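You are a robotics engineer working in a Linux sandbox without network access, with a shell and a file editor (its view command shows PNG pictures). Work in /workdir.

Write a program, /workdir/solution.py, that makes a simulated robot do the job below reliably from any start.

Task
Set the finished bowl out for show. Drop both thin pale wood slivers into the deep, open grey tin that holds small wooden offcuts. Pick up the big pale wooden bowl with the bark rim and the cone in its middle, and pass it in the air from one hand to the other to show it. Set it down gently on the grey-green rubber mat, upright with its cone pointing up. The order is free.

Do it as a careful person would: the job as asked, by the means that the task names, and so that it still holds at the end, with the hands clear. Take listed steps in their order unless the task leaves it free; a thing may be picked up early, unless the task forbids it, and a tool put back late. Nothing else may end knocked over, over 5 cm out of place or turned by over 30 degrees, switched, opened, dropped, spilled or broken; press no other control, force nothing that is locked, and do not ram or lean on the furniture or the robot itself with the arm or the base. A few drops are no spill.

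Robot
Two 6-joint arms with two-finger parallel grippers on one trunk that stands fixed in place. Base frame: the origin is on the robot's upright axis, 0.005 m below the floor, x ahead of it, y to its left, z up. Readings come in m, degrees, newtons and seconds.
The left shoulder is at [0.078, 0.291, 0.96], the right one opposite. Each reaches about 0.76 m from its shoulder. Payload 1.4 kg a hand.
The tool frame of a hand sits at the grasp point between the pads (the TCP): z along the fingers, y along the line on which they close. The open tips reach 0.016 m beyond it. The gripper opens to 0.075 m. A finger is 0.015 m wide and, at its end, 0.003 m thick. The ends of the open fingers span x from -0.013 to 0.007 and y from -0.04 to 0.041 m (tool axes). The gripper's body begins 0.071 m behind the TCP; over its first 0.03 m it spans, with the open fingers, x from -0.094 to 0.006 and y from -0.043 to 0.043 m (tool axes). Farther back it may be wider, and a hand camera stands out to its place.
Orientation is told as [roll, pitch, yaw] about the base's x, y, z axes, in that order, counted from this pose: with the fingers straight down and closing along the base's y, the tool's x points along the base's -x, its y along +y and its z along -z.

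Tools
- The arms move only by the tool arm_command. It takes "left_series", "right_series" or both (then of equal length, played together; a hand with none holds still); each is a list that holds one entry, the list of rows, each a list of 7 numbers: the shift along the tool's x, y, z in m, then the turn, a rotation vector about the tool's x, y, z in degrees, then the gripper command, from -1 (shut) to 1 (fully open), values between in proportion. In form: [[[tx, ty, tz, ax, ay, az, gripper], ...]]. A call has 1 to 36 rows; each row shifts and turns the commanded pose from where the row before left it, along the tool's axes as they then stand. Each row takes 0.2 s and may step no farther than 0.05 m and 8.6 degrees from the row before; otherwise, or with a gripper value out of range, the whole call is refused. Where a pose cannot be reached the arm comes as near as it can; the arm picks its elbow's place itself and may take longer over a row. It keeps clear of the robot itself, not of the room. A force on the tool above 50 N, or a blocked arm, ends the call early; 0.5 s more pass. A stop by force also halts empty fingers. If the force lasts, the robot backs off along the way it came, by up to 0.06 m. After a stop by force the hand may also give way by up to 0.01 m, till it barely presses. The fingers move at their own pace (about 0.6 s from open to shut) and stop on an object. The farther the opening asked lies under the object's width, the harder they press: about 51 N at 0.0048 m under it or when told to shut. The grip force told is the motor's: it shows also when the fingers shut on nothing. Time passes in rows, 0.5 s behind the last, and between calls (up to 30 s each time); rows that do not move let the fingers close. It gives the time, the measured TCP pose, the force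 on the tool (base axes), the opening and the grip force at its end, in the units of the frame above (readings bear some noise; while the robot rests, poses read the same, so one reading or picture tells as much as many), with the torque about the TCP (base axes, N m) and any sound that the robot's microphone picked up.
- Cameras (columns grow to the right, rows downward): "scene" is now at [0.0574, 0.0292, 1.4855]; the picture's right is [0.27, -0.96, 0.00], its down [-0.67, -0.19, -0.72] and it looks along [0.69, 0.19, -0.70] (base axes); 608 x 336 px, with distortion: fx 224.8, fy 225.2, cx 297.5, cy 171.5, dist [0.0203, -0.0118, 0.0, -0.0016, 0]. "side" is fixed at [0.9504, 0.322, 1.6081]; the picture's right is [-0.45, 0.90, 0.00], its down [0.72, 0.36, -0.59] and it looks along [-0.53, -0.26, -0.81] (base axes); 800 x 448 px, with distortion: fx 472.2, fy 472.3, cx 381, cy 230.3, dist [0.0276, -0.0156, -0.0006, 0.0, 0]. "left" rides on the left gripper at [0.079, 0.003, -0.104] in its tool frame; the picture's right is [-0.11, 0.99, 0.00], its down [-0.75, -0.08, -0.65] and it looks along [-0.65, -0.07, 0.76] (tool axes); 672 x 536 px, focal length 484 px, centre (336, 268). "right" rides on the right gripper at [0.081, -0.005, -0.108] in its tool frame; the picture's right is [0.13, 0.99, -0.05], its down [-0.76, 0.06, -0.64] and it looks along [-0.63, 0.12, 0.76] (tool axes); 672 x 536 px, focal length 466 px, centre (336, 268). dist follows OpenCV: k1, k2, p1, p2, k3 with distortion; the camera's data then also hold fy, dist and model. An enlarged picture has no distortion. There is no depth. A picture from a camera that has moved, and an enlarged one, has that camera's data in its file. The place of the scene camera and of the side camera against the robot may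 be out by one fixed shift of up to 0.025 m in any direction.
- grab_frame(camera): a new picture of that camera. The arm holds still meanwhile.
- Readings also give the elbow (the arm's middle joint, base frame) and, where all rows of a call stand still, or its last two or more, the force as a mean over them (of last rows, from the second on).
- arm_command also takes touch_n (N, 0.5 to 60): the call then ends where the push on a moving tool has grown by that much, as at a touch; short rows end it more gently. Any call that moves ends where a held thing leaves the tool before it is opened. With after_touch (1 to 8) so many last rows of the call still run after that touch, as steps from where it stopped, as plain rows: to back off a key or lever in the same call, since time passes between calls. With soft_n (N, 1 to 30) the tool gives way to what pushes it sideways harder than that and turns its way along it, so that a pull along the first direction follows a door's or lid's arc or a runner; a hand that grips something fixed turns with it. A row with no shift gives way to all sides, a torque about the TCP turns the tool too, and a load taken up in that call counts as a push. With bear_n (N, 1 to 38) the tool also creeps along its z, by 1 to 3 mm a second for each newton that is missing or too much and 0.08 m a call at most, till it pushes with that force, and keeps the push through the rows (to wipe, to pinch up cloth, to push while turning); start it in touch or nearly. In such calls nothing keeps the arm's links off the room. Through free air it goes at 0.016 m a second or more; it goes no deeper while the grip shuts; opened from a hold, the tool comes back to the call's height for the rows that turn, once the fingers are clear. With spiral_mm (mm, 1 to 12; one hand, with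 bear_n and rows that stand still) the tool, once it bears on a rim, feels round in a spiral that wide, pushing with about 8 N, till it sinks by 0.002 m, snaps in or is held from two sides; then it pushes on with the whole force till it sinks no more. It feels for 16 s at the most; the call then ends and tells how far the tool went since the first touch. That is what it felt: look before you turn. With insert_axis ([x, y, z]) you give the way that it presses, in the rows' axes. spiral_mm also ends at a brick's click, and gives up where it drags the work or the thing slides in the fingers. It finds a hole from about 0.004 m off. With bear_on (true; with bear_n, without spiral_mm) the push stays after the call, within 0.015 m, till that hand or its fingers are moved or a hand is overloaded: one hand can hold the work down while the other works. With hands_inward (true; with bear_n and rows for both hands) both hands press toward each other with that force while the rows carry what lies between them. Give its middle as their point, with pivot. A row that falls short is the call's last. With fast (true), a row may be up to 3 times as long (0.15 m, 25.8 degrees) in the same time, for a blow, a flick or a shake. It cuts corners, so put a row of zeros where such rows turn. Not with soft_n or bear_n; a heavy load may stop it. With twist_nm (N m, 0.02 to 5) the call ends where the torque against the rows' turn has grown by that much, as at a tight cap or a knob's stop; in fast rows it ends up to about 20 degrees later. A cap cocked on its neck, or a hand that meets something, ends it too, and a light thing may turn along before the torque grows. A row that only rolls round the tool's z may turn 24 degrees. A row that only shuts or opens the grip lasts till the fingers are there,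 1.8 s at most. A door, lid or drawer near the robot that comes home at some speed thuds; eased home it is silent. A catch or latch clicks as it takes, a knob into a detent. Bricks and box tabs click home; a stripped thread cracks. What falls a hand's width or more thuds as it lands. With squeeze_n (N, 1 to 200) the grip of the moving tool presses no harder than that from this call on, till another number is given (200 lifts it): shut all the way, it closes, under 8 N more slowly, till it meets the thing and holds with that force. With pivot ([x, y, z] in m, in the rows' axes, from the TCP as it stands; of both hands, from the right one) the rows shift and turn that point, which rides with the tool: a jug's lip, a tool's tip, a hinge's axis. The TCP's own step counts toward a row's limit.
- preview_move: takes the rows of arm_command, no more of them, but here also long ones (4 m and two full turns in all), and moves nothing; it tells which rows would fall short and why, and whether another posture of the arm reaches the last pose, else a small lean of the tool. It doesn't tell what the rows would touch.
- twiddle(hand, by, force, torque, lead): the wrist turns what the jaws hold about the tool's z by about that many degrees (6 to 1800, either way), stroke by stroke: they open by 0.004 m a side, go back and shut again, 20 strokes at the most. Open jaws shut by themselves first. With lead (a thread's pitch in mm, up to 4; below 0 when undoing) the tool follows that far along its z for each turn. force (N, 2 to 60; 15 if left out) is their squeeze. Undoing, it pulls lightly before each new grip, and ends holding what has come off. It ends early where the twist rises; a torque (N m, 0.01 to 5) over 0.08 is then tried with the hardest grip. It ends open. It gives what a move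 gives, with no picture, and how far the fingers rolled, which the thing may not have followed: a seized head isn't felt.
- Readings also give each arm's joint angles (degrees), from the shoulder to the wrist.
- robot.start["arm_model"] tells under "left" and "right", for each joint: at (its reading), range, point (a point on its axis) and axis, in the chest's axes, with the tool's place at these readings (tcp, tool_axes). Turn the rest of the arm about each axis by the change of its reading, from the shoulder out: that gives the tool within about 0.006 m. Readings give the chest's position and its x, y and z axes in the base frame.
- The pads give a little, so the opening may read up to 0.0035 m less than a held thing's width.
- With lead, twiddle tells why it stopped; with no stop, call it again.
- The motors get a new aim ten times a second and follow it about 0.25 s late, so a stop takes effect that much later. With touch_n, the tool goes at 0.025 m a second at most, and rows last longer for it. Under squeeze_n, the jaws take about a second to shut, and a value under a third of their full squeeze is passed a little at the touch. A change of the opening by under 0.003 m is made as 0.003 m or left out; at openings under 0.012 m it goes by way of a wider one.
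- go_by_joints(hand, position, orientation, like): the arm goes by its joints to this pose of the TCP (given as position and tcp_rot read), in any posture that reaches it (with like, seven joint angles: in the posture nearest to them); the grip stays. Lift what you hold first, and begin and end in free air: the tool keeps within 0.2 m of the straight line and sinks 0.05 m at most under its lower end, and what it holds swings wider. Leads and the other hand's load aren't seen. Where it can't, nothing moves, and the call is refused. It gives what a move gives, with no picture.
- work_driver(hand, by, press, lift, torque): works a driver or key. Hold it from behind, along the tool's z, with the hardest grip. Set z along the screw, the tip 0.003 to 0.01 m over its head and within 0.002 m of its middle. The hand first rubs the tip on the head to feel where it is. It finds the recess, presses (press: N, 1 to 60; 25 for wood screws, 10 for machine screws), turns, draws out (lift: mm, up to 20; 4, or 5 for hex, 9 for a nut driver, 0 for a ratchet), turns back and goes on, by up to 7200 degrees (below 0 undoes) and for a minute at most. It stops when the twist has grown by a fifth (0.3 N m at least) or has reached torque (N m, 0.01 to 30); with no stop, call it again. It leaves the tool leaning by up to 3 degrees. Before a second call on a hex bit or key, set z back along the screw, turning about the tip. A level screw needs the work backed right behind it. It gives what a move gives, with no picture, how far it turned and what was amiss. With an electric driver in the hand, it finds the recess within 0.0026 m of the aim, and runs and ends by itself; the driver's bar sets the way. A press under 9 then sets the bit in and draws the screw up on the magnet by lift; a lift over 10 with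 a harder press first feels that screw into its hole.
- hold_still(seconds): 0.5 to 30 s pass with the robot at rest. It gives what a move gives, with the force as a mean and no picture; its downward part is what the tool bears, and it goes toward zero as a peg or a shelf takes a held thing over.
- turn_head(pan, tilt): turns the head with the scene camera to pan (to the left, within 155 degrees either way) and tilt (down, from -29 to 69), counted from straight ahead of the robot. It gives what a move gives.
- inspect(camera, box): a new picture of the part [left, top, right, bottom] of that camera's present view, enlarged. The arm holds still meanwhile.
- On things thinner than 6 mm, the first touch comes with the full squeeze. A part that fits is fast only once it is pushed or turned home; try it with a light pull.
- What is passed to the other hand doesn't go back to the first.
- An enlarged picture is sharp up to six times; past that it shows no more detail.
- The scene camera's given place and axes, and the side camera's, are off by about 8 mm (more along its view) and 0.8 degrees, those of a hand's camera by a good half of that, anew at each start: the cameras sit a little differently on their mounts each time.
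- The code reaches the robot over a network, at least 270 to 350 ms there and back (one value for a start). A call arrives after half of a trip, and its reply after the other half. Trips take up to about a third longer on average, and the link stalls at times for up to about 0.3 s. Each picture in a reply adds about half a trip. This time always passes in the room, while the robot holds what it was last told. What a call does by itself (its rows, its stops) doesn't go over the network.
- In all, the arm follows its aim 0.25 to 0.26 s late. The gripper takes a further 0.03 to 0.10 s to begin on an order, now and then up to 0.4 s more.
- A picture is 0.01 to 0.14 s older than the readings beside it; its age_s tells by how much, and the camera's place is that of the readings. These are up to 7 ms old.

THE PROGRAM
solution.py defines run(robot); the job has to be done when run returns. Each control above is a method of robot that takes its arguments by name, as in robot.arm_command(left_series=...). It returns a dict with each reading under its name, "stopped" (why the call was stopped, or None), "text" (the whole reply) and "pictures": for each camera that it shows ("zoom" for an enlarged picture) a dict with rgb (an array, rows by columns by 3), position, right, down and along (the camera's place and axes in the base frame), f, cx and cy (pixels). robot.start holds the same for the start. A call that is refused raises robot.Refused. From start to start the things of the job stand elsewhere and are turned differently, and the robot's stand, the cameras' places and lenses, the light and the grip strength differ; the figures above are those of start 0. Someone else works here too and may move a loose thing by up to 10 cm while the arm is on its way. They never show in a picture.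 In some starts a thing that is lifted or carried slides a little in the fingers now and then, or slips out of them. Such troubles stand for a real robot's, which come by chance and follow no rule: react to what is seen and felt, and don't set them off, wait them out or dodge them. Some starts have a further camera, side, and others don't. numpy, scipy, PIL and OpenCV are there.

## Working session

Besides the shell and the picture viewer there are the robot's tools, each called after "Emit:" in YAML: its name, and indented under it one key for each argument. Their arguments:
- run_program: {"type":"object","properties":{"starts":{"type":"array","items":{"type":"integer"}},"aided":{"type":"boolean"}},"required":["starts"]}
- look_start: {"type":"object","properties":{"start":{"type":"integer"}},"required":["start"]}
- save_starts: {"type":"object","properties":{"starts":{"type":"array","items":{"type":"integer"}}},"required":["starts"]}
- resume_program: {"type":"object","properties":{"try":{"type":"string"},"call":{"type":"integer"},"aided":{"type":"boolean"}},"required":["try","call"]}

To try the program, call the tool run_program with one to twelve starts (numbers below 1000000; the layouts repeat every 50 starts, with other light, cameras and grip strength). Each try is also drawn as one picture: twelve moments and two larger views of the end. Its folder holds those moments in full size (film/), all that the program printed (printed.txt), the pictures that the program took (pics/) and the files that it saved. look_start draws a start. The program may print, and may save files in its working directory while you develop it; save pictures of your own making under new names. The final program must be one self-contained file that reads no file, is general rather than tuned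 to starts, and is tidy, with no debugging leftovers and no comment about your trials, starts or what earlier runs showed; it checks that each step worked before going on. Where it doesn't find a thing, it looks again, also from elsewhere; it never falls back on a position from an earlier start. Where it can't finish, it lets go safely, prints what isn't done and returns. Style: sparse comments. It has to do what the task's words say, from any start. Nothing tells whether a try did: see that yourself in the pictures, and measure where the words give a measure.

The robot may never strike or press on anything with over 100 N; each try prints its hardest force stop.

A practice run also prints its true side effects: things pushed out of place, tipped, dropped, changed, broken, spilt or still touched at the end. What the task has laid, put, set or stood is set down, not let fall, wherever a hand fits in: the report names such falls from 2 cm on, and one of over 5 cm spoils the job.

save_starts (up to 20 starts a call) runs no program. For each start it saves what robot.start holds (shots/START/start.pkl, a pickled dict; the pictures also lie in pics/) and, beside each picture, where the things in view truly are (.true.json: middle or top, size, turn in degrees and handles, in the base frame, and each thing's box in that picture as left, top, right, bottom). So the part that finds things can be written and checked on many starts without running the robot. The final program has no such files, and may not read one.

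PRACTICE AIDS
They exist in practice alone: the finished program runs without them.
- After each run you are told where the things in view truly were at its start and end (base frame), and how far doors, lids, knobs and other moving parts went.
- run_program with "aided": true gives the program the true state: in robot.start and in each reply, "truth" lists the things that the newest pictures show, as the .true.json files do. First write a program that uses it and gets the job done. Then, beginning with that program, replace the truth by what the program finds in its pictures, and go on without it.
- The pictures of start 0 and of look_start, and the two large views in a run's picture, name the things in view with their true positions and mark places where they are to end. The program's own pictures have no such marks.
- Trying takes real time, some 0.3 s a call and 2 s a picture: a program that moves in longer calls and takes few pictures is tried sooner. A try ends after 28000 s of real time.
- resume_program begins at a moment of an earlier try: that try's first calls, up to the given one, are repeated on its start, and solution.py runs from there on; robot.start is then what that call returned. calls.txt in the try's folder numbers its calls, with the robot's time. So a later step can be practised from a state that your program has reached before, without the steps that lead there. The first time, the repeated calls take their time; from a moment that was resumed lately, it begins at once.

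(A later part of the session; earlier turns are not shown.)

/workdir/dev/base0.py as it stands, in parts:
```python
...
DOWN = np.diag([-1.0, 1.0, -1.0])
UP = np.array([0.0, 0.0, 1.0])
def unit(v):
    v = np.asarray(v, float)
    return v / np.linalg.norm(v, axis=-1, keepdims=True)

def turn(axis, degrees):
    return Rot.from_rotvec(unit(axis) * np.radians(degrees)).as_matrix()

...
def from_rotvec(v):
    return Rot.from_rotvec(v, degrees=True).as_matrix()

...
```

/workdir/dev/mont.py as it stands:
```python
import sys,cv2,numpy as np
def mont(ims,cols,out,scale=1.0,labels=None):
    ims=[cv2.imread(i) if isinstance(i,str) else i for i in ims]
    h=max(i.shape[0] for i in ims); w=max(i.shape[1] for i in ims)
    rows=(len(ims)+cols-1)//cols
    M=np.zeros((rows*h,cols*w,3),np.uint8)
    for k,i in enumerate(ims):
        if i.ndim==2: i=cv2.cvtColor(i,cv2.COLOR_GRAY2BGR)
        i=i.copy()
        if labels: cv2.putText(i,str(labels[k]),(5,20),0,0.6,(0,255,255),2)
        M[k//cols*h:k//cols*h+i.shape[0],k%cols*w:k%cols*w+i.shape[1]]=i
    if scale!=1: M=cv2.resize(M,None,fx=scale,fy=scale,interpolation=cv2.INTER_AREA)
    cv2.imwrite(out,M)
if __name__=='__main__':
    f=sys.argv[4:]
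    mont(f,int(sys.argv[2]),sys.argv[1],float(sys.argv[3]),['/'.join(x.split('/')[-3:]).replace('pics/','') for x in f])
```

Emit:
run_program:
  starts: [0]
  aided: true

```text
start 0: the program ran to its end; ended at 60 s after 43 calls; force stops 0; side effects: none; picture: runs/004_start0/film.png
truly, at the start (base frame, m): wood sliver middle [0.492, 0.045, 0.769], turned 2.0 degrees; scrap tin middle [0.556, -0.194, 0.789], turned -117.0 degrees; wood sliver middle [0.492, -0.04, 0.769], turned 2.0 degrees; volcano bowl middle [0.521, 0.315, 0.82], turned -83.0 degrees; rubber mat top [0.52, 0.007, 0.767], turned 0.0 degrees; rubber mat middle [0.52, 0.007, 0.765], turned 2.0 degrees; parted off stub middle [0.545, -0.178, 0.78], turned -117.0 degrees; parted off stub middle [0.547, -0.211, 0.777], turned -117.0 degrees; parted off stub middle [0.575, -0.193, 0.777], turned -117.0 degrees
truly, at the end (base frame, m): wood sliver middle [0.492, 0.045, 0.769], turned 2.0 degrees; scrap tin middle [0.556, -0.194, 0.789], turned -117.0 degrees; wood sliver middle [0.492, -0.04, 0.769], turned 2.0 degrees; volcano bowl middle [0.521, 0.315, 0.82], turned -83.0 degrees; rubber mat top [0.52, 0.007, 0.767], turned 0.0 degrees; rubber mat middle [0.52, 0.007, 0.765], turned 2.0 degrees; parted off stub middle [0.545, -0.178, 0.78], turned -117.0 degrees; parted off stub middle [0.547, -0.211, 0.777], turned -117.0 degrees; parted off stub middle [0.575, -0.193, 0.777], turned -117.0 degrees; top drawer middle [0.597, 0.415, 0.64], slid to 0.0 (shut 0.0, open 0.341); oil applicator middle [0.696, -0.184, 0.781], turned -10.0 degrees; second drawer middle [0.596, 0.415, 0.519], slid to 0.0 (shut 0.0, open 0.341)
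truly, parts that move: bench cupboard door turns from 0 (shut) to 100 (open) degrees: 0 at the start, 0 to 0 on the way, 0 at the end; top drawer slides from 0 (shut) to 341 (open) mm: 0 at the start, 0 to 0 on the way, 0 at the end; second drawer slides from 0 (shut) to 341 (open) mm: 0 at the start, 0 to 0 on the way, 0 at the end
[3.4, -3.5, 2.7] T [0.04, 0.02, 0.01] w 0.075 0.0 q [-52.9, 2.8, 0.0, 86.5, 71.6, 89.1, -2.8] None []
 right t 23.3 p [ 0.3287 -0.1195  0.9707] err [-1.3  0.5  0.7] [ 0.5 -0.2  0.1] F [-4.2, -2.5, -2.1] T [0.07, -0.02, 0.05] w 0.075 0.0 q [32.7, 20.7, 0.0, 82.1, 76.8, 89.7, 7.6] None []
 right t 25.7 p [ 0.3773 -0.0534  0.9226] err [-2.7 -3.4  2.6] [ 0.1 -0.1  0.1] F [-5.1, -4.2, -0.3] T [-0.01, 0.0, 0.07] w 0.075 0.0 q [35.2, 39.6, 0.0, 64.3, 76.0, 89.9, 25.1] None []
 right t 27.6 p [ 0.381  -0.0295  0.8738] err [1.  0.5 3.8] [ 0.4 -0.4  0. ] F [0.6, -0.5, 2.2] T [-0.04, 0.09, 0.04] w 0.075 0.0 q [36.5, 43.7, 0.0, 68.4, 67.3, 89.9, 36.5] None []
 right t 29.8 p [4.480e-01 1.000e-04 8.329e-01] err [-2.   0.1  2.9] [ 0.3 -0.1  0.1] F [-2.5, -2.1, 0.1] T [-0.01, 0.05, 0.01] w 0.075 0.1 q [37.7, 51.4, 0.0, 63.3, 53.2, 98.9, 36.7] None []
 right t 32.6 p [ 0.4466 -0.0504  0.8238] err [-3.4 -0.4 -6.2] [-0.7  0.6 -0.4] F [4.8, 4.0, -1.3] T [-0.08, 0.05, -0.02] w 0.075 0.2 q [32.9, 44.6, 0.0, 77.8, 43.4, 89.7, -1.8] None []
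 right t 35.1 p [ 0.4021 -0.1481  0.8961] err [ 2.1  1.9 -3.9] [ 0.1  0.3 -0.2] F [4.1, 2.9, 0.1] T [-0.02, 0.02, -0.04] w 0.075 0.0 q [26.5, 33.7, 0.0, 79.9, 66.6, 89.8, -23.3] None []
 right t 38.3 p [ 0.3312 -0.0517  0.9468] err [ 1.2 -1.7 -3.2] [-0.2  0.5  0. ] F [5.3, 4.9, 1.5] T [0.01, 0.02, 0.07] w 0.075 0.0 q [38.2, 29.9, 0.0, 74.4, 76.3, 89.8, 38.2] None []
 left t 44.3 p [0.3001 0.2515 0.9603] err [0.1 1.5 0.3] [0.3 0.5 0.5] F [1.9, 1.5, 2.6] T [0.04, 0.06, 0.01] w 0.075 0.0 q [-3.9, -20.4, 0.0, 129.1, 51.3, 55.2, -56.9] None []
 right t 46.8 p [ 0.3297 -0.0519  0.9471] err [-0.3 -1.9 -2.9] [-0.5  0.8  0.1] F [2.2, 0.6, 0.4] T [-0.04, 0.02, 0.01] w 0.0 35.1 q [38.3, 29.9, 0.0, 74.3, 76.7, 89.9, 38.2] None []
 right t 51.5 p [ 0.3311 -0.0524  0.9448] err [ 1.1 -2.4 -5.2] [-0.5  0.5 -0.5] F [3.5, 3.4, 1.5] T [-0.01, 0.02, -0.02] w 0.0746 0.0 q [47.4, 28.7, 0.0, 76.7, 75.4, 90.0, -47.1] None []
 left t 55.5 p [0.2966 0.2496 0.9482] err [-3.4 -0.4 -1.8] [-0.4  0.6 -0.3] F [-2.1, 2.5, -2.1] T [-0.01, 0.04, -0.08] w 0.075 0.2 q [15.3, -18.0, 0.0, 127.3, 49.2, 101.7, 27.8] None []
 left t 57.8 p [0.3024 0.2487 0.8513] err [ 2.4 -1.3  1.3] [-0.5 -0.3 -0.2] F [0.9, -1.1, 1.3] T [-0.05, 0.09, -0.01] w 0.075 0.1 q [15.2, -9.5, 0.0, 144.7, 22.4, 101.8, 27.8] None []
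 left t 59.8 p [0.3238 0.2483 0.8026] err [ 3.8 -1.7  2.6] [-0.6 -0.4  0.2] F [0.1, -0.2, 2.8] T [-0.05, 0.05, 0.01] w 0.075 0.1 q [15.7, 1.7, 0.0, 150.7, 0.8, 104.4, 27.6] None []
```

```bash
cd /workdir; head -10 runs/004_start0/printed.txt | cut -c1-330; cat > dev/logm.py <<'E'
import sys,pickle,cv2
from mont import mont
def load(run):
    import glob
    return pickle.load(open(glob.glob(f'/workdir/runs/{run}*/log.pkl')[0],'rb'))
if __name__=='__main__':
    L=load(sys.argv[1]); idx=eval(sys.argv[2]); ims=[];lab=[]
    for i in idx:
        t,r=L[i]
        for c,p in r['pictures'].items(): ims.append(p['rgb'][...,::-1]); lab.append(f'{i} {t}')
    mont(ims,int(sys.argv[3]),'/tmp/m.png',float(sys.argv[4]),lab); print(len(L))
E
cd dev; python3 logm.py 004 "[1,2,3,4,5,13,14,15,16,17,18,19,20,21]" 3 0.8
```

```text
[27.65390009 10.48869102 81.9443911  87.51387038 89.46410353 27.45502084] {'low': array([-148.,  -88.,    2.,  -88.,    2., -118.]), 'high': array([173., 118., 175.,  88., 178., 118.]), 'side': np.float64(1.0), 'foot': array([0.0601, 0.3001, 0.96  ]), 'offset': np.float64(0.019994499243541956), 'upper': np.float64(0.264015548784
[42.31038421 13.39704042 83.36288499 82.94379928 90.26874074 42.20968938] {'low': array([-148.,  -88.,    2.,  -88.,    2., -118.]), 'high': array([173., 118., 175.,  88., 178., 118.]), 'side': np.float64(-1.0), 'foot': array([ 0.0601, -0.2999,  0.96  ]), 'offset': np.float64(0.020032224040280714), 'upper': np.float64(0.26399956
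 left t 3.9 p [0.2517 0.5525 1.0571] err [ 1.7  2.5 -2.9] [-0.6  0.6  0.1] F [3.9, 2.9, 2.5] T [-0.02, 0.11, 0.01] w 0.075 0.0 q [-52.8, 4.1, 0.0, 82.3, 74.4, 89.2, -2.6] None []
 right t 8.6 p [ 0.2498 -0.5499  1.0539] err [-0.2  0.1 -6.1] [ 1.   0.8 -0. ] F [0.8, -0.6, -0.7] T [-0.04, 0.0, -0.1] w 0.075 0.1 q [-52.9, 3.7, 0.0, 83.4, 74.3, 89.1, -2.8] None []
 right t 9.7 p [ 0.2506 -0.5508  1.0542] err [ 0.6 -0.8 -3.8] [ 0.7  0.7 -0. ] F [0.9, -2.6, 0.4] T [-0.04, 0.0, 0.01] w 0.075 0.0 q [-52.9, 3.7, 0.0, 83.4, 73.9, 89.2, -2.7] None []
 right t 10.7 p [ 0.2507 -0.5512  1.0533] err [ 0.7 -1.2 -2.7] [ 0.6  0.7 -0. ] F [2.8, -2.7, 2.2] T [0.06, 0.07, 0.0] w 0.075 0.0 q [-52.9, 3.6, 0.0, 83.8, 73.5, 89.1, -2.7] None []
 right t 11.7 p [ 0.2503 -0.5505  1.0517] err [ 0.3 -0.5 -2.3] [0.6 0.6 0.1] F [2.7, -3.3, 2.5] T [0.01, 0.06, 0.01] w 0.075 0.2 q [-52.8, 3.2, 0.0, 84.5, 73.1, 89.1, -2.7] None []
 right t 12.7 p [ 0.251  -0.5507  1.0501] err [ 1.  -0.7 -1.9] [0.6 0.6 0.1] F [2.5, -2.7, 2.5] T [0.04, 0.03, 0.01] w 0.075 0.0 q [-52.8, 3.2, 0.0, 84.9, 72.7, 89.1, -2.7] None []
 right t 13.8 p [ 0.25   -0.5502  1.0481] err [ 0.  -0.2 -1.9] [0.6 0.6 0.1] F [3.3, -4.4, 3.1] T [0.08, 0.06, 0.01] w 0.075 0.0 q [-52.9, 2.9, 0.0, 85.7, 72.2, 89.1, -2.7] None []
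 right t 14.8 p [ 0.2501 -0.5507  1.0453] err [ 0.1 -0.7 -2.7] [ 0.6  0.7 -0. ] F [3.4, -3.5, 2.7] T [0.04, 0.02, 0.01] w 0.075 0.0 q [-52.9, 2.8, 0.0, 86.5, 71.6, 89.1, -2.8] None []
22
```

View /tmp/m.png

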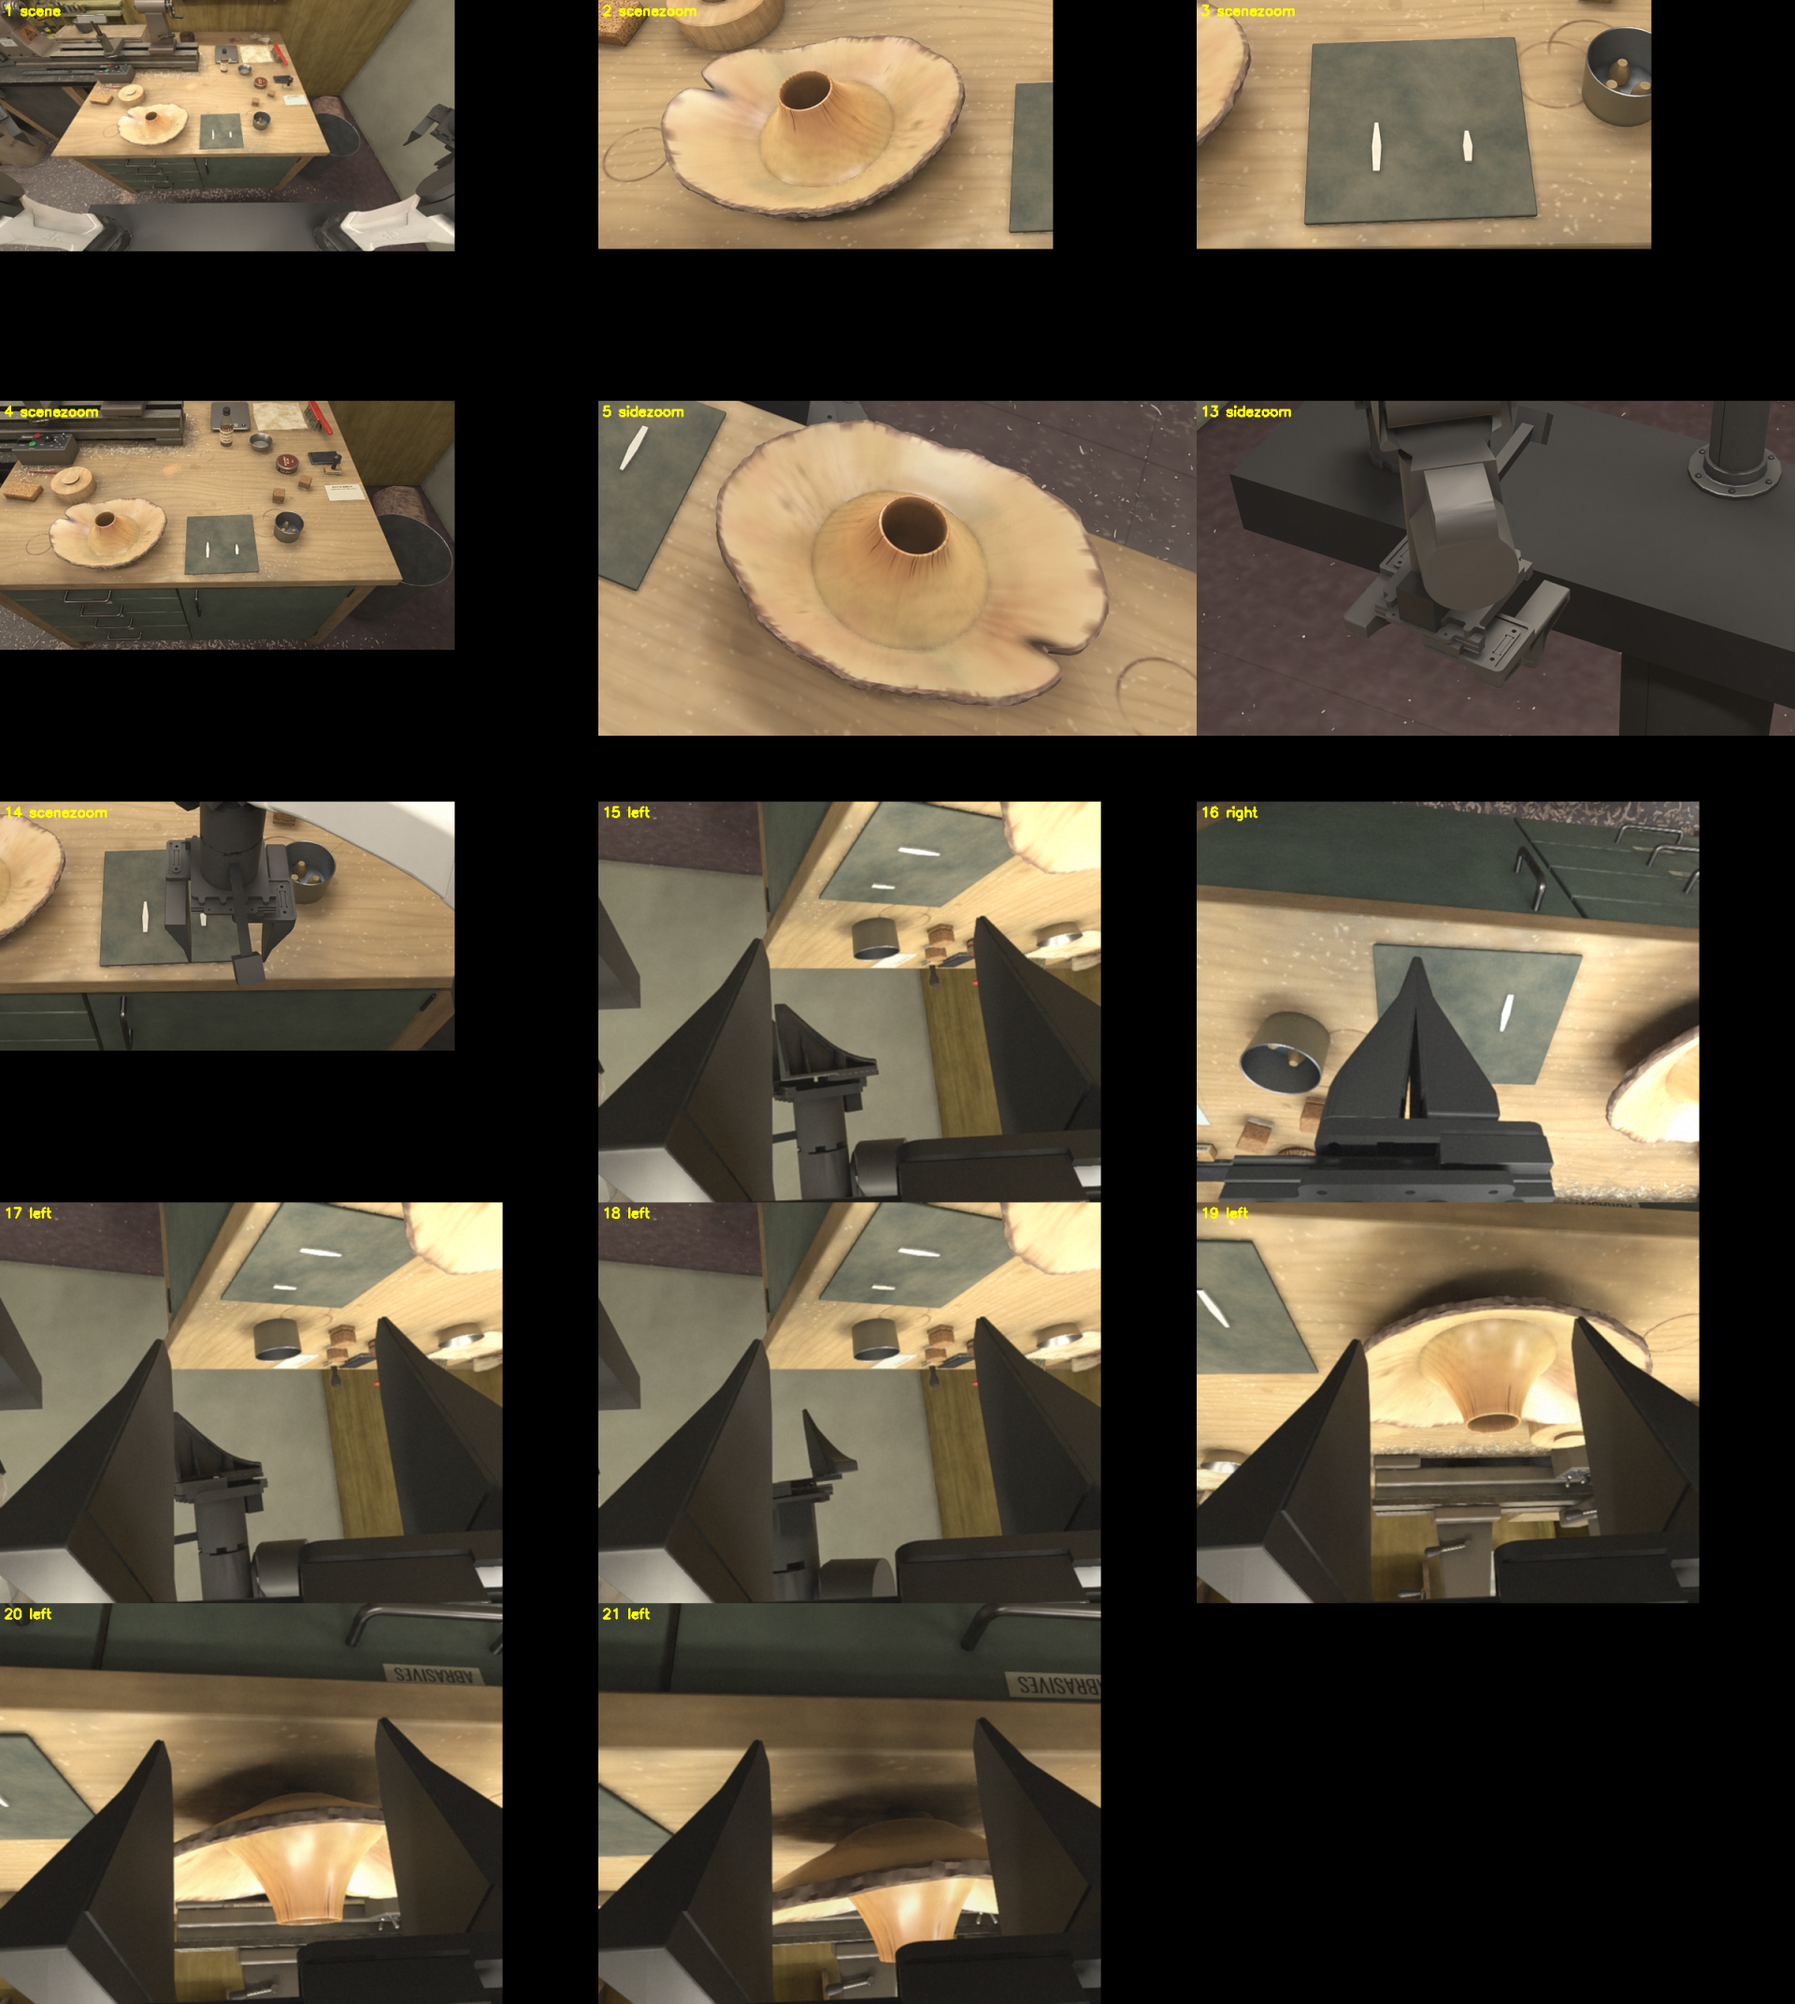

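```bash
cd /workdir/dev; ls ../runs/004_start0/pics | head -20; python3 -c "
from logm import *
L=load('004'); print(L[7][1]['truth'][:5], L[7][1]['taken'])"; python3 logm.py 004 "[6,7,8,9,10,11]" 3 0.8
```

```text
000_left.json
000_left.png
000_right.json
000_right.png
000_scene.json
000_scene.png
000_side.json
000_side.png
012_scene.json
012_scene.png
013_zoom.json
013_zoom.png
014_zoom.json
014_zoom.png
015_zoom.json
015_zoom.png
016_zoom.json
016_zoom.png
019_right.json
019_right.png
[{'name': 'wood sliver', 'centre': [0.492, 0.045, 0.769], 'size': [0.054, 0.009, 0.004], 'yaw': 2.0, 'tilt': 0, 'foot_top_z': [0.767, 0.771]}, {'name': 'scrap tin', 'centre': [0.556, -0.194, 0.789], 'size': [0.084, 0.082, 0.053], 'yaw': -117.0, 'tilt': 0, 'foot_top_z': [0.763, 0.815]}, {'name': 'wood sliver', 'centre': [0.492, -0.04, 0.769], 'size': [0.034, 0.009, 0.004], 'yaw': 2.0, 'tilt': 0, 'foot_top_z': [0.767, 0.771]}, {'name': 'volcano bowl', 'centre': [0.521, 0.315, 0.82], 'size': [0.319, 0.241, 0.115], 'yaw': -83.0, 'tilt': 0, 'foot_top_z': [0.763, 0.878]}, {'name': 'rubber mat', 'top': [0.52, 0.007, 0.767], 'size': [0.189, 0.189], 'yaw': 0.0}] 
22
```

View /tmp/m.png

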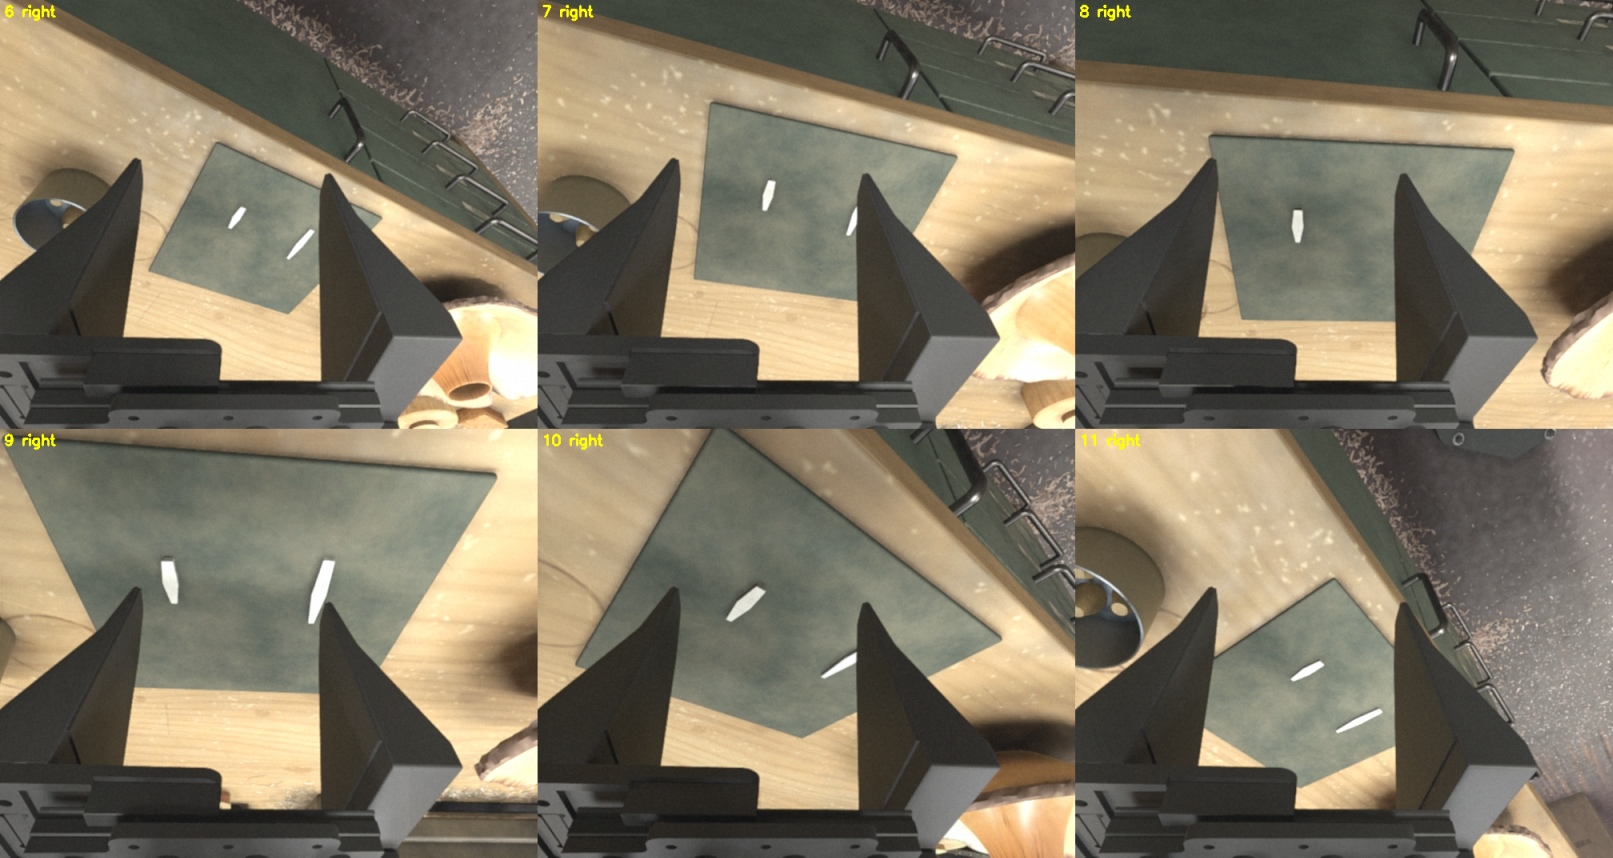

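```bash
cd /workdir/dev; cat > cam.py <<'E'

class View:
    """A picture with the place and lens of its camera."""

    def __init__(self, pic):
        self.rgb = np.ascontiguousarray(pic["rgb"], dtype=np.uint8)
        self.p = np.array(pic["position"], float)
        self.R = Rot.from_matrix(np.array([pic["right"], pic["down"], pic["along"]], float).T).as_matrix()
        self.f = np.array([pic["f"], pic.get("fy", pic["f"])], float)
        self.c = np.array([pic["cx"], pic["cy"]], float) - 0.5
        self.dist = np.array(pic.get("dist", np.zeros(5)), float)
        self.free = np.ones(self.rgb.shape[:2], np.uint8)

    def project(self, P):
        d = (np.asarray(P, float) - self.p) @ self.R
        n = d[..., :2] / np.maximum(d[..., 2:], 1e-3)
        if self.dist.any():
            k1, k2, p1, p2, k3 = self.dist
            x, y = np.clip(n[..., 0], -2, 2), np.clip(n[..., 1], -2, 2)
            r = np.minimum(x * x + y * y, 3.0)
            shear = np.stack([2 * p1 * x * y + p2 * (r + 2 * x * x), p1 * (r + 2 * y * y) + 2 * p2 * x * y], -1)
            n = n * (1 + k1 * r + k2 * r * r + k3 * r ** 3)[..., None] + shear
        return n * self.f + self.c

    def rays(self, uv):
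        n = (np.asarray(uv, float) - self.c) / self.f
        if self.dist.any():
            n = cv2.undistortPoints(n.reshape(-1, 1, 2), np.eye(3), self.dist).reshape(n.shape)
        return unit(np.concatenate([n, np.ones_like(n[..., :1])], -1) @ self.R.T)

    def on_level(self, uv, z):
        d = self.rays(uv)
        return self.p + d * ((z - self.p[2]) / np.minimum(d[..., 2], -1e-3))[..., None]


def sample(image, uv):
    uv = np.asarray(uv, np.float32)
    flat = uv if uv.ndim == 3 else uv.reshape(1, -1, 2)
    out = cv2.remap(image, flat, None, cv2.INTER_LINEAR, borderMode=cv2.BORDER_CONSTANT)
    return out.reshape(uv.shape[:-1] + image.shape[2:])
E
cat > lib.py <<'E'
for f in ['base0.py','kin.py','cam.py']: exec(open('/workdir/dev/'+f).read())
from scipy.optimize import least_squares
from logm import load
from mont import mont
np.set_printoptions(precision=4,suppress=True,linewidth=200)
E
cat > a1.py <<'E'
from lib import *
import sys,copy
L=load(sys.argv[1])
T=[t for _,r in L for t in r.get('truth',[])]
m=[t for t in T if t['name']=='rubber mat' and 'centre' in t][0]
sl=np.unique([t['centre'] for t in T if t['name']=='wood sliver'],axis=0)+[0,0,0.001]
Rm=turn(UP,m['yaw']); c=np.array([*m['centre'][:2],m['foot_top_z'][1]])
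P=[];N=[]
for k in range(4):
    n=Rm@turn(UP,90*k)[:,0]; t=np.cross(UP,n)
    for a in np.linspace(-.45,.45,30): P.append(c+m['size'][0]*(n/2+a*t)); N.append(n)
P0=np.array(P);N=np.array(N)
for i,(tag,r) in enumerate(L):
  for cn,pic in r['pictures'].items():
    if cn not in('left','right','zoom'): continue
    v=View(pic); p0,R0=v.p.copy(),v.R.copy()
    P=P0.copy(); P[((v.p-P)*N).sum(1)>0,2]-=0.0045
    im=cv2.GaussianBlur(v.rgb.astype(np.float32),(0,0),0.8)
    fing=cv2.morphologyEx((im.max(2)<75).astype(np.uint8),cv2.MORPH_OPEN,np.ones((7,7)))
    free=1-cv2.dilate(fing,np.ones((9,9))) if cn!='zoom' else v.free
    x=np.zeros(6)
    def setx(x): v.p=p0+x[:3]/1000; v.R=from_rotvec(x[3:])@R0
    for w in [60,40,20,10,5,5]:
        setx(x); uv=v.project(P); t=unit(v.project(P+0.001*np.cross(UP,N))-uv); n=np.c_[-t[:,1],t[:,0]]
        n*=np.sign(((v.project(P+0.001*N)-uv)*n).sum(1))[:,None]
        o=np.arange(-w,w+.1,.25); S=uv[:,None]+o[None,:,None]*n[:,None]
        g=(sample(im[...,0],S+n[:,None])-sample(im[...,0],S-n[:,None]))*(sample(free,S-2*n[:,None])>0)*(sample(free,S+2*n[:,None])>0)
        k=g.argmax(1); ok=g.max(1)>25; E=S[np.arange(len(k)),k]
        if ok.sum()<10: break
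        def res(x):
            setx(x); return np.r_[((v.project(P)-E)*n).sum(1)[ok],x[:3]/30,x[3:]/10]
        x=least_squares(res,x,loss='cauchy',f_scale=w/10).x
    if ok.sum()<10: continue
    e=res(x)[:-6]; good=np.zeros(120,bool); good[np.where(ok)[0][abs(e)<1]]=True
    if good.reshape(4,-1).sum(1).min()<4: continue
    s=f'{i} {tag} {cn} n{good.reshape(4,-1).sum(1)} cam {np.round(x,1)}'
    if cn!='zoom':
        st=r.get('state',r); p=np.array(st[cn+'_position']); Rt=Rot.from_euler('xyz',st[cn+'_tcp_rot'],degrees=True).as_matrix()@DOWN
        s+=f" tcp {np.round((v.p+from_rotvec(x[3:])@(p-p0)-p)*1000,1)} rot_tool {np.round(Rt.T@x[3:],1)} q {np.round(st[cn+'_joint angles'])}"
    print(s)
E
python3 a1.py 004; python3 a1.py 003
```

```text
0 start right n[22 11 27 30] cam [-9.6  2.6  3.7 -1.2 -0.8 -1. ] tcp [-8.1 -1.1  4.8] rot_tool [ 1.2 -0.8  1. ] q [42. 13.  0. 83. 83. 90. 42.]
0 start left n[22 30 30 12] cam [ 5.8  0.9 -7.  -0.9 -0.6 -3.2] tcp [ 6.4 -4.9 -6.1] rot_tool [ 0.8 -0.6  3.2] q [28. 10.  0. 82. 88. 90. 27.]
3 scenezoom zoom n[30 30 28 30] cam [ -8.7  -2.2 -14.5   0.3  -0.7  -0.2]
4 scenezoom zoom n[30 30 30 30] cam [ -4.6  -0.8 -11.9   0.3  -0.4  -0.4]
6 right right n[30 11 22 30] cam [-9.3 -1.3  5.9 -1.1 -0.5 -1. ] tcp [-7.6 -4.6  5.8] rot_tool [ 1.2 -0.   1. ] q [33. 21.  0. 82. 77. 90.  8.]
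7 right right n[28 12 30 30] cam [-8.1  1.9  5.7 -1.4 -0.4 -1.1] tcp [-6.9 -2.4  5.9] rot_tool [ 1.5 -0.2  1.1] q [35. 40.  0. 64. 76. 90. 25.]
8 right right n[23 15 30 24] cam [-7.5  0.4  5.2 -1.1 -0.4 -1. ] tcp [-6.6 -3.   5.7] rot_tool [ 1.1 -0.4  1. ] q [36. 44.  0. 68. 67. 90. 36.]
9 right right n[24 23 30 18] cam [-8.7  1.5  3.5 -1.  -0.1 -1.3] tcp [-8.5 -2.4  3.6] rot_tool [ 1.3 -0.1  0.9] q [38. 51.  0. 63. 53. 99. 37.]
10 right right n[20 18 30 30] cam [-10.3  -2.3   4.9  -1.2   0.1  -1. ] tcp [-9.4 -5.6  3.4] rot_tool [1.1 0.8 0.8] q [33. 45.  0. 78. 43. 90. -2.]
11 right right n[12 20 12 19] cam [-6.7 -4.2  8.2 -1.   0.  -0.9] tcp [-5.8 -7.   7. ] rot_tool [0.6 0.8 0.9] q [ 26.  34.   0.  80.  67.  90. -23.]
12 right right n[22 14 30 30] cam [-7.6  1.6  4.2 -1.2 -0.5 -1.1] tcp [-6.6 -2.2  4.9] rot_tool [ 1.2 -0.5  1.1] q [38. 30.  0. 74. 76. 90. 38.]
14 scenezoom zoom n[14 30 26  7] cam [-22.9   9.2 -54.4  -0.1  -3.1  -0.6]
15 left left n[23 14 30 30] cam [ 5.6 -6.   0.3 -0.4 -2.7 -2.6] tcp [ 1.8 -8.8  3.9] rot_tool [ 0.  -1.7  3.3] q [ -4. -20.   0. 129.  51.  55. -57.]
16 right right n[ 8 30 30 13] cam [-8.4  2.9  4.2 -1.4 -0.6 -1.1] tcp [-7.2 -1.3  5. ] rot_tool [ 1.4 -0.6  1.2] q [38. 30.  0. 74. 77. 90. 38.]
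17 left left n[23 14 30 30] cam [ 5.6 -5.7  1.2 -0.4 -2.6 -2.6] tcp [ 1.7 -8.5  4.6] rot_tool [ 0.1 -1.7  3.3] q [ -4. -20.   0. 129.  51.  55. -57.]
18 left left n[24 14 30 30] cam [ 5.8 -5.3  1.3 -0.4 -2.6 -2.7] tcp [ 1.9 -8.2  4.7] rot_tool [ 0.1 -1.6  3.4] q [ -4. -20.   0. 129.  51.  55. -57.]
0 start right n[22 11 27 30] cam [-9.6  2.6  3.7 -1.2 -0.8 -1. ] tcp [-8.1 -1.1  4.8] rot_tool [ 1.2 -0.8  1. ] q [42. 13.  0. 83. 83. 90. 42.]
0 start left n[22 30 30 12] cam [ 5.8  0.9 -7.  -0.9 -0.6 -3.2] tcp [ 6.4 -4.9 -6.1] rot_tool [ 0.8 -0.6  3.2] q [28. 10.  0. 82. 88. 90. 27.]
2 scenezoom zoom n[ 6 30 30  5] cam [ 301.4 -520.3  126.9   28.2   22.6    8.8]
3 scenezoom zoom n[30 30 30 30] cam [ -8.5  -3.4 -15.1   0.3  -0.7  -0.2]
4 scenezoom zoom n[30 30 30 30] cam [ -3.8  -8.3 -11.    0.7  -0.3  -0.2]
5 sidezoom zoom n[25 30 30 21] cam [ 9.8  1.  -4.7 -0.4  0.1 -0.7]
19 left left n[17 29 30 30] cam [ 6.8 -2.3 -4.7  1.2 -0.8 -3.2] tcp [ 4.2 -6.8 -4.5] rot_tool [ 0.1 -0.1  3.6] q [ 59.   2.   0. 115.  40. 102.  30.]
20 left left n[17 29 30 30] cam [ 6.9 -2.4 -4.7  1.2 -0.8 -3.2] tcp [ 4.3 -6.9 -4.5] rot_tool [ 0.1 -0.   3.5] q [ 59.   2.   0. 115.  40. 102.  30.]
21 left left n[17 29 30 30] cam [ 6.6 -2.3 -4.9  1.2 -0.9 -3.2] tcp [ 4.1 -6.7 -4.7] rot_tool [ 0.1 -0.1  3.6] q [ 59.   2.   0. 115.  40. 102.  30.]
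```

```bash
cd /workdir/dev; cat > a2.py <<'E'
from lib import *
L=load('004')
def mk(i,x):
    v=View(list(L[i][1]['pictures'].values())[0]); x=np.array(x,float); v.p+=x[:3]/1000; v.R=from_rotvec(x[3:])@v.R; return v
V=[mk(2,[-7,-2,-13.5,.3,-.6,-.25]),mk(5,[9.8,1,-4.7,-.4,.1,-.7]),mk(19,[6,0,-7,-.9+1.3,-.6,-3])]
def hole(v):
    g=v.rgb[...,0]; m=(g<130).astype(np.uint8); m=cv2.morphologyEx(m,cv2.MORPH_OPEN,np.ones((9,9)))
    best=None
    for c in cv2.findContours(m,0,1)[0]:
        if len(c)<50: continue
        e=cv2.fitEllipse(c); 
        if 40<e[1][1]<120 and e[1][0]>25: print(e); best=np.array(e[0])
    return best
H=[hole(v) for v in V[:2]]
c=least_squares(lambda P:np.concatenate([v.project(P)-h for v,h in zip(V,H)]),[.5,.3,.87]); print(c.x,c.fun); c=c.x
th=np.radians(np.arange(0,360,2)); D=np.c_[np.cos(th),np.sin(th),0*th]
rs=np.arange(.085,.19,.001); out=[]; C=[]
for v in V[:2]:
    P=c*[1,1,0]+D[:,None]*rs[None,:,None]+UP*(0.763+0.055+(rs[None,:,None]-.12)*.55)
    uv=v.project(P); g=sample(cv2.GaussianBlur(v.rgb[...,0].astype(np.float32),(0,0),.7),uv)
    s=np.zeros_like(g); s[:,2:-2]=np.clip(g[:,:-4]-g[:,4:],-10,40)*(g[:,4:]>1)
    n=len(rs); pen=np.abs(np.arange(n)[:,None]-np.arange(n))*3.; acc=np.zeros(n); bk=[]
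    for k in range(540):
        M=acc[None]-pen; bk.append(M.argmax(1)); acc=M.max(1)+s[k%180]
    j=acc.argmax(); path=[]
    for b in bk[::-1]: path.append(j); j=b[j]
    path=np.array(path[::-1][180:360]); E=uv[np.arange(180),path]; C.append(E)
K=9
B=np.c_[np.ones(180),*[f(k*th) for k in range(1,K) for f in(np.cos,np.sin)]]
from scipy.spatial import cKDTree
def model(x): return c*[1,1,0]+D*(B@x[:2*K-1])[:,None]+UP*(B[:,:9]@x[2*K-1:]+.763)[:,None]
def res(x):
    P=model(x); r=[]
    for v,E in zip(V,C):
        uv=v.project(P); t=unit(np.roll(uv,-1,0)-np.roll(uv,1,0)); j=cKDTree(uv).query(E)[1]; d=E-uv[j]; r.append(d[:,0]*t[j,1]-d[:,1]*t[j,0])
    rr=B@x[:2*K-1]; z=P[:,2]; A=np.c_[rr,rr*0+1]
    r.append((z-A@np.linalg.lstsq(A,z)[0])*100)
    return np.concatenate(r)
x=np.zeros(2*K-1+9); x[0]=.14; x[2*K-1]=.065
x=least_squares(res,x,loss='soft_l1').x; P=model(x)
print(np.c_[np.degrees(th),B@x[:2*K-1]*1000,(P[:,2]-.763)*1000][::8].round(0).T)
for v,E in zip(V,C+[[]]):
    im=v.rgb[...,::-1].copy()
    for u in E: cv2.circle(im,tuple(np.int32(u.round())),1,(0,0,255))
    for u in v.project(np.r_[P,c+D[::4]*.0235]): cv2.circle(im,tuple(np.int32(u.round())),1,(255,0,0))
    out.append(im)
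out.append(L[20][1]['pictures']['left']['rgb'][...,::-1])
mont(out,2,'/tmp/m.png')
E
python3 a2.py
```

```text
((276.2261962890625, 122.18224334716797), (43.16633605957031, 66.0554428100586), 71.4866943359375)
((421.7257385253906, 167.5844268798828), (71.07169342041016, 86.168701171875), 110.89705657958984)
[0.5206 0.3148 0.8749] [ 0.3577 -0.0692  0.2913 -0.0188]
[[  0.  16.  32.  48.  64.  80.  96. 112. 128. 144. 160. 176. 192. 208. 224. 240. 256. 272. 288. 304. 320. 336. 352.]
 [117. 116. 120. 134. 144. 149. 152. 148. 139. 130. 120. 116. 117. 122. 130. 137. 145. 155. 152. 142. 134. 124. 117.]
 [ 66.  65.  69.  76.  83.  87.  87.  83.  79.  74.  71.  69.  69.  72.  75.  79.  81.  81.  80.  79.  76.  72.  67.]]
```

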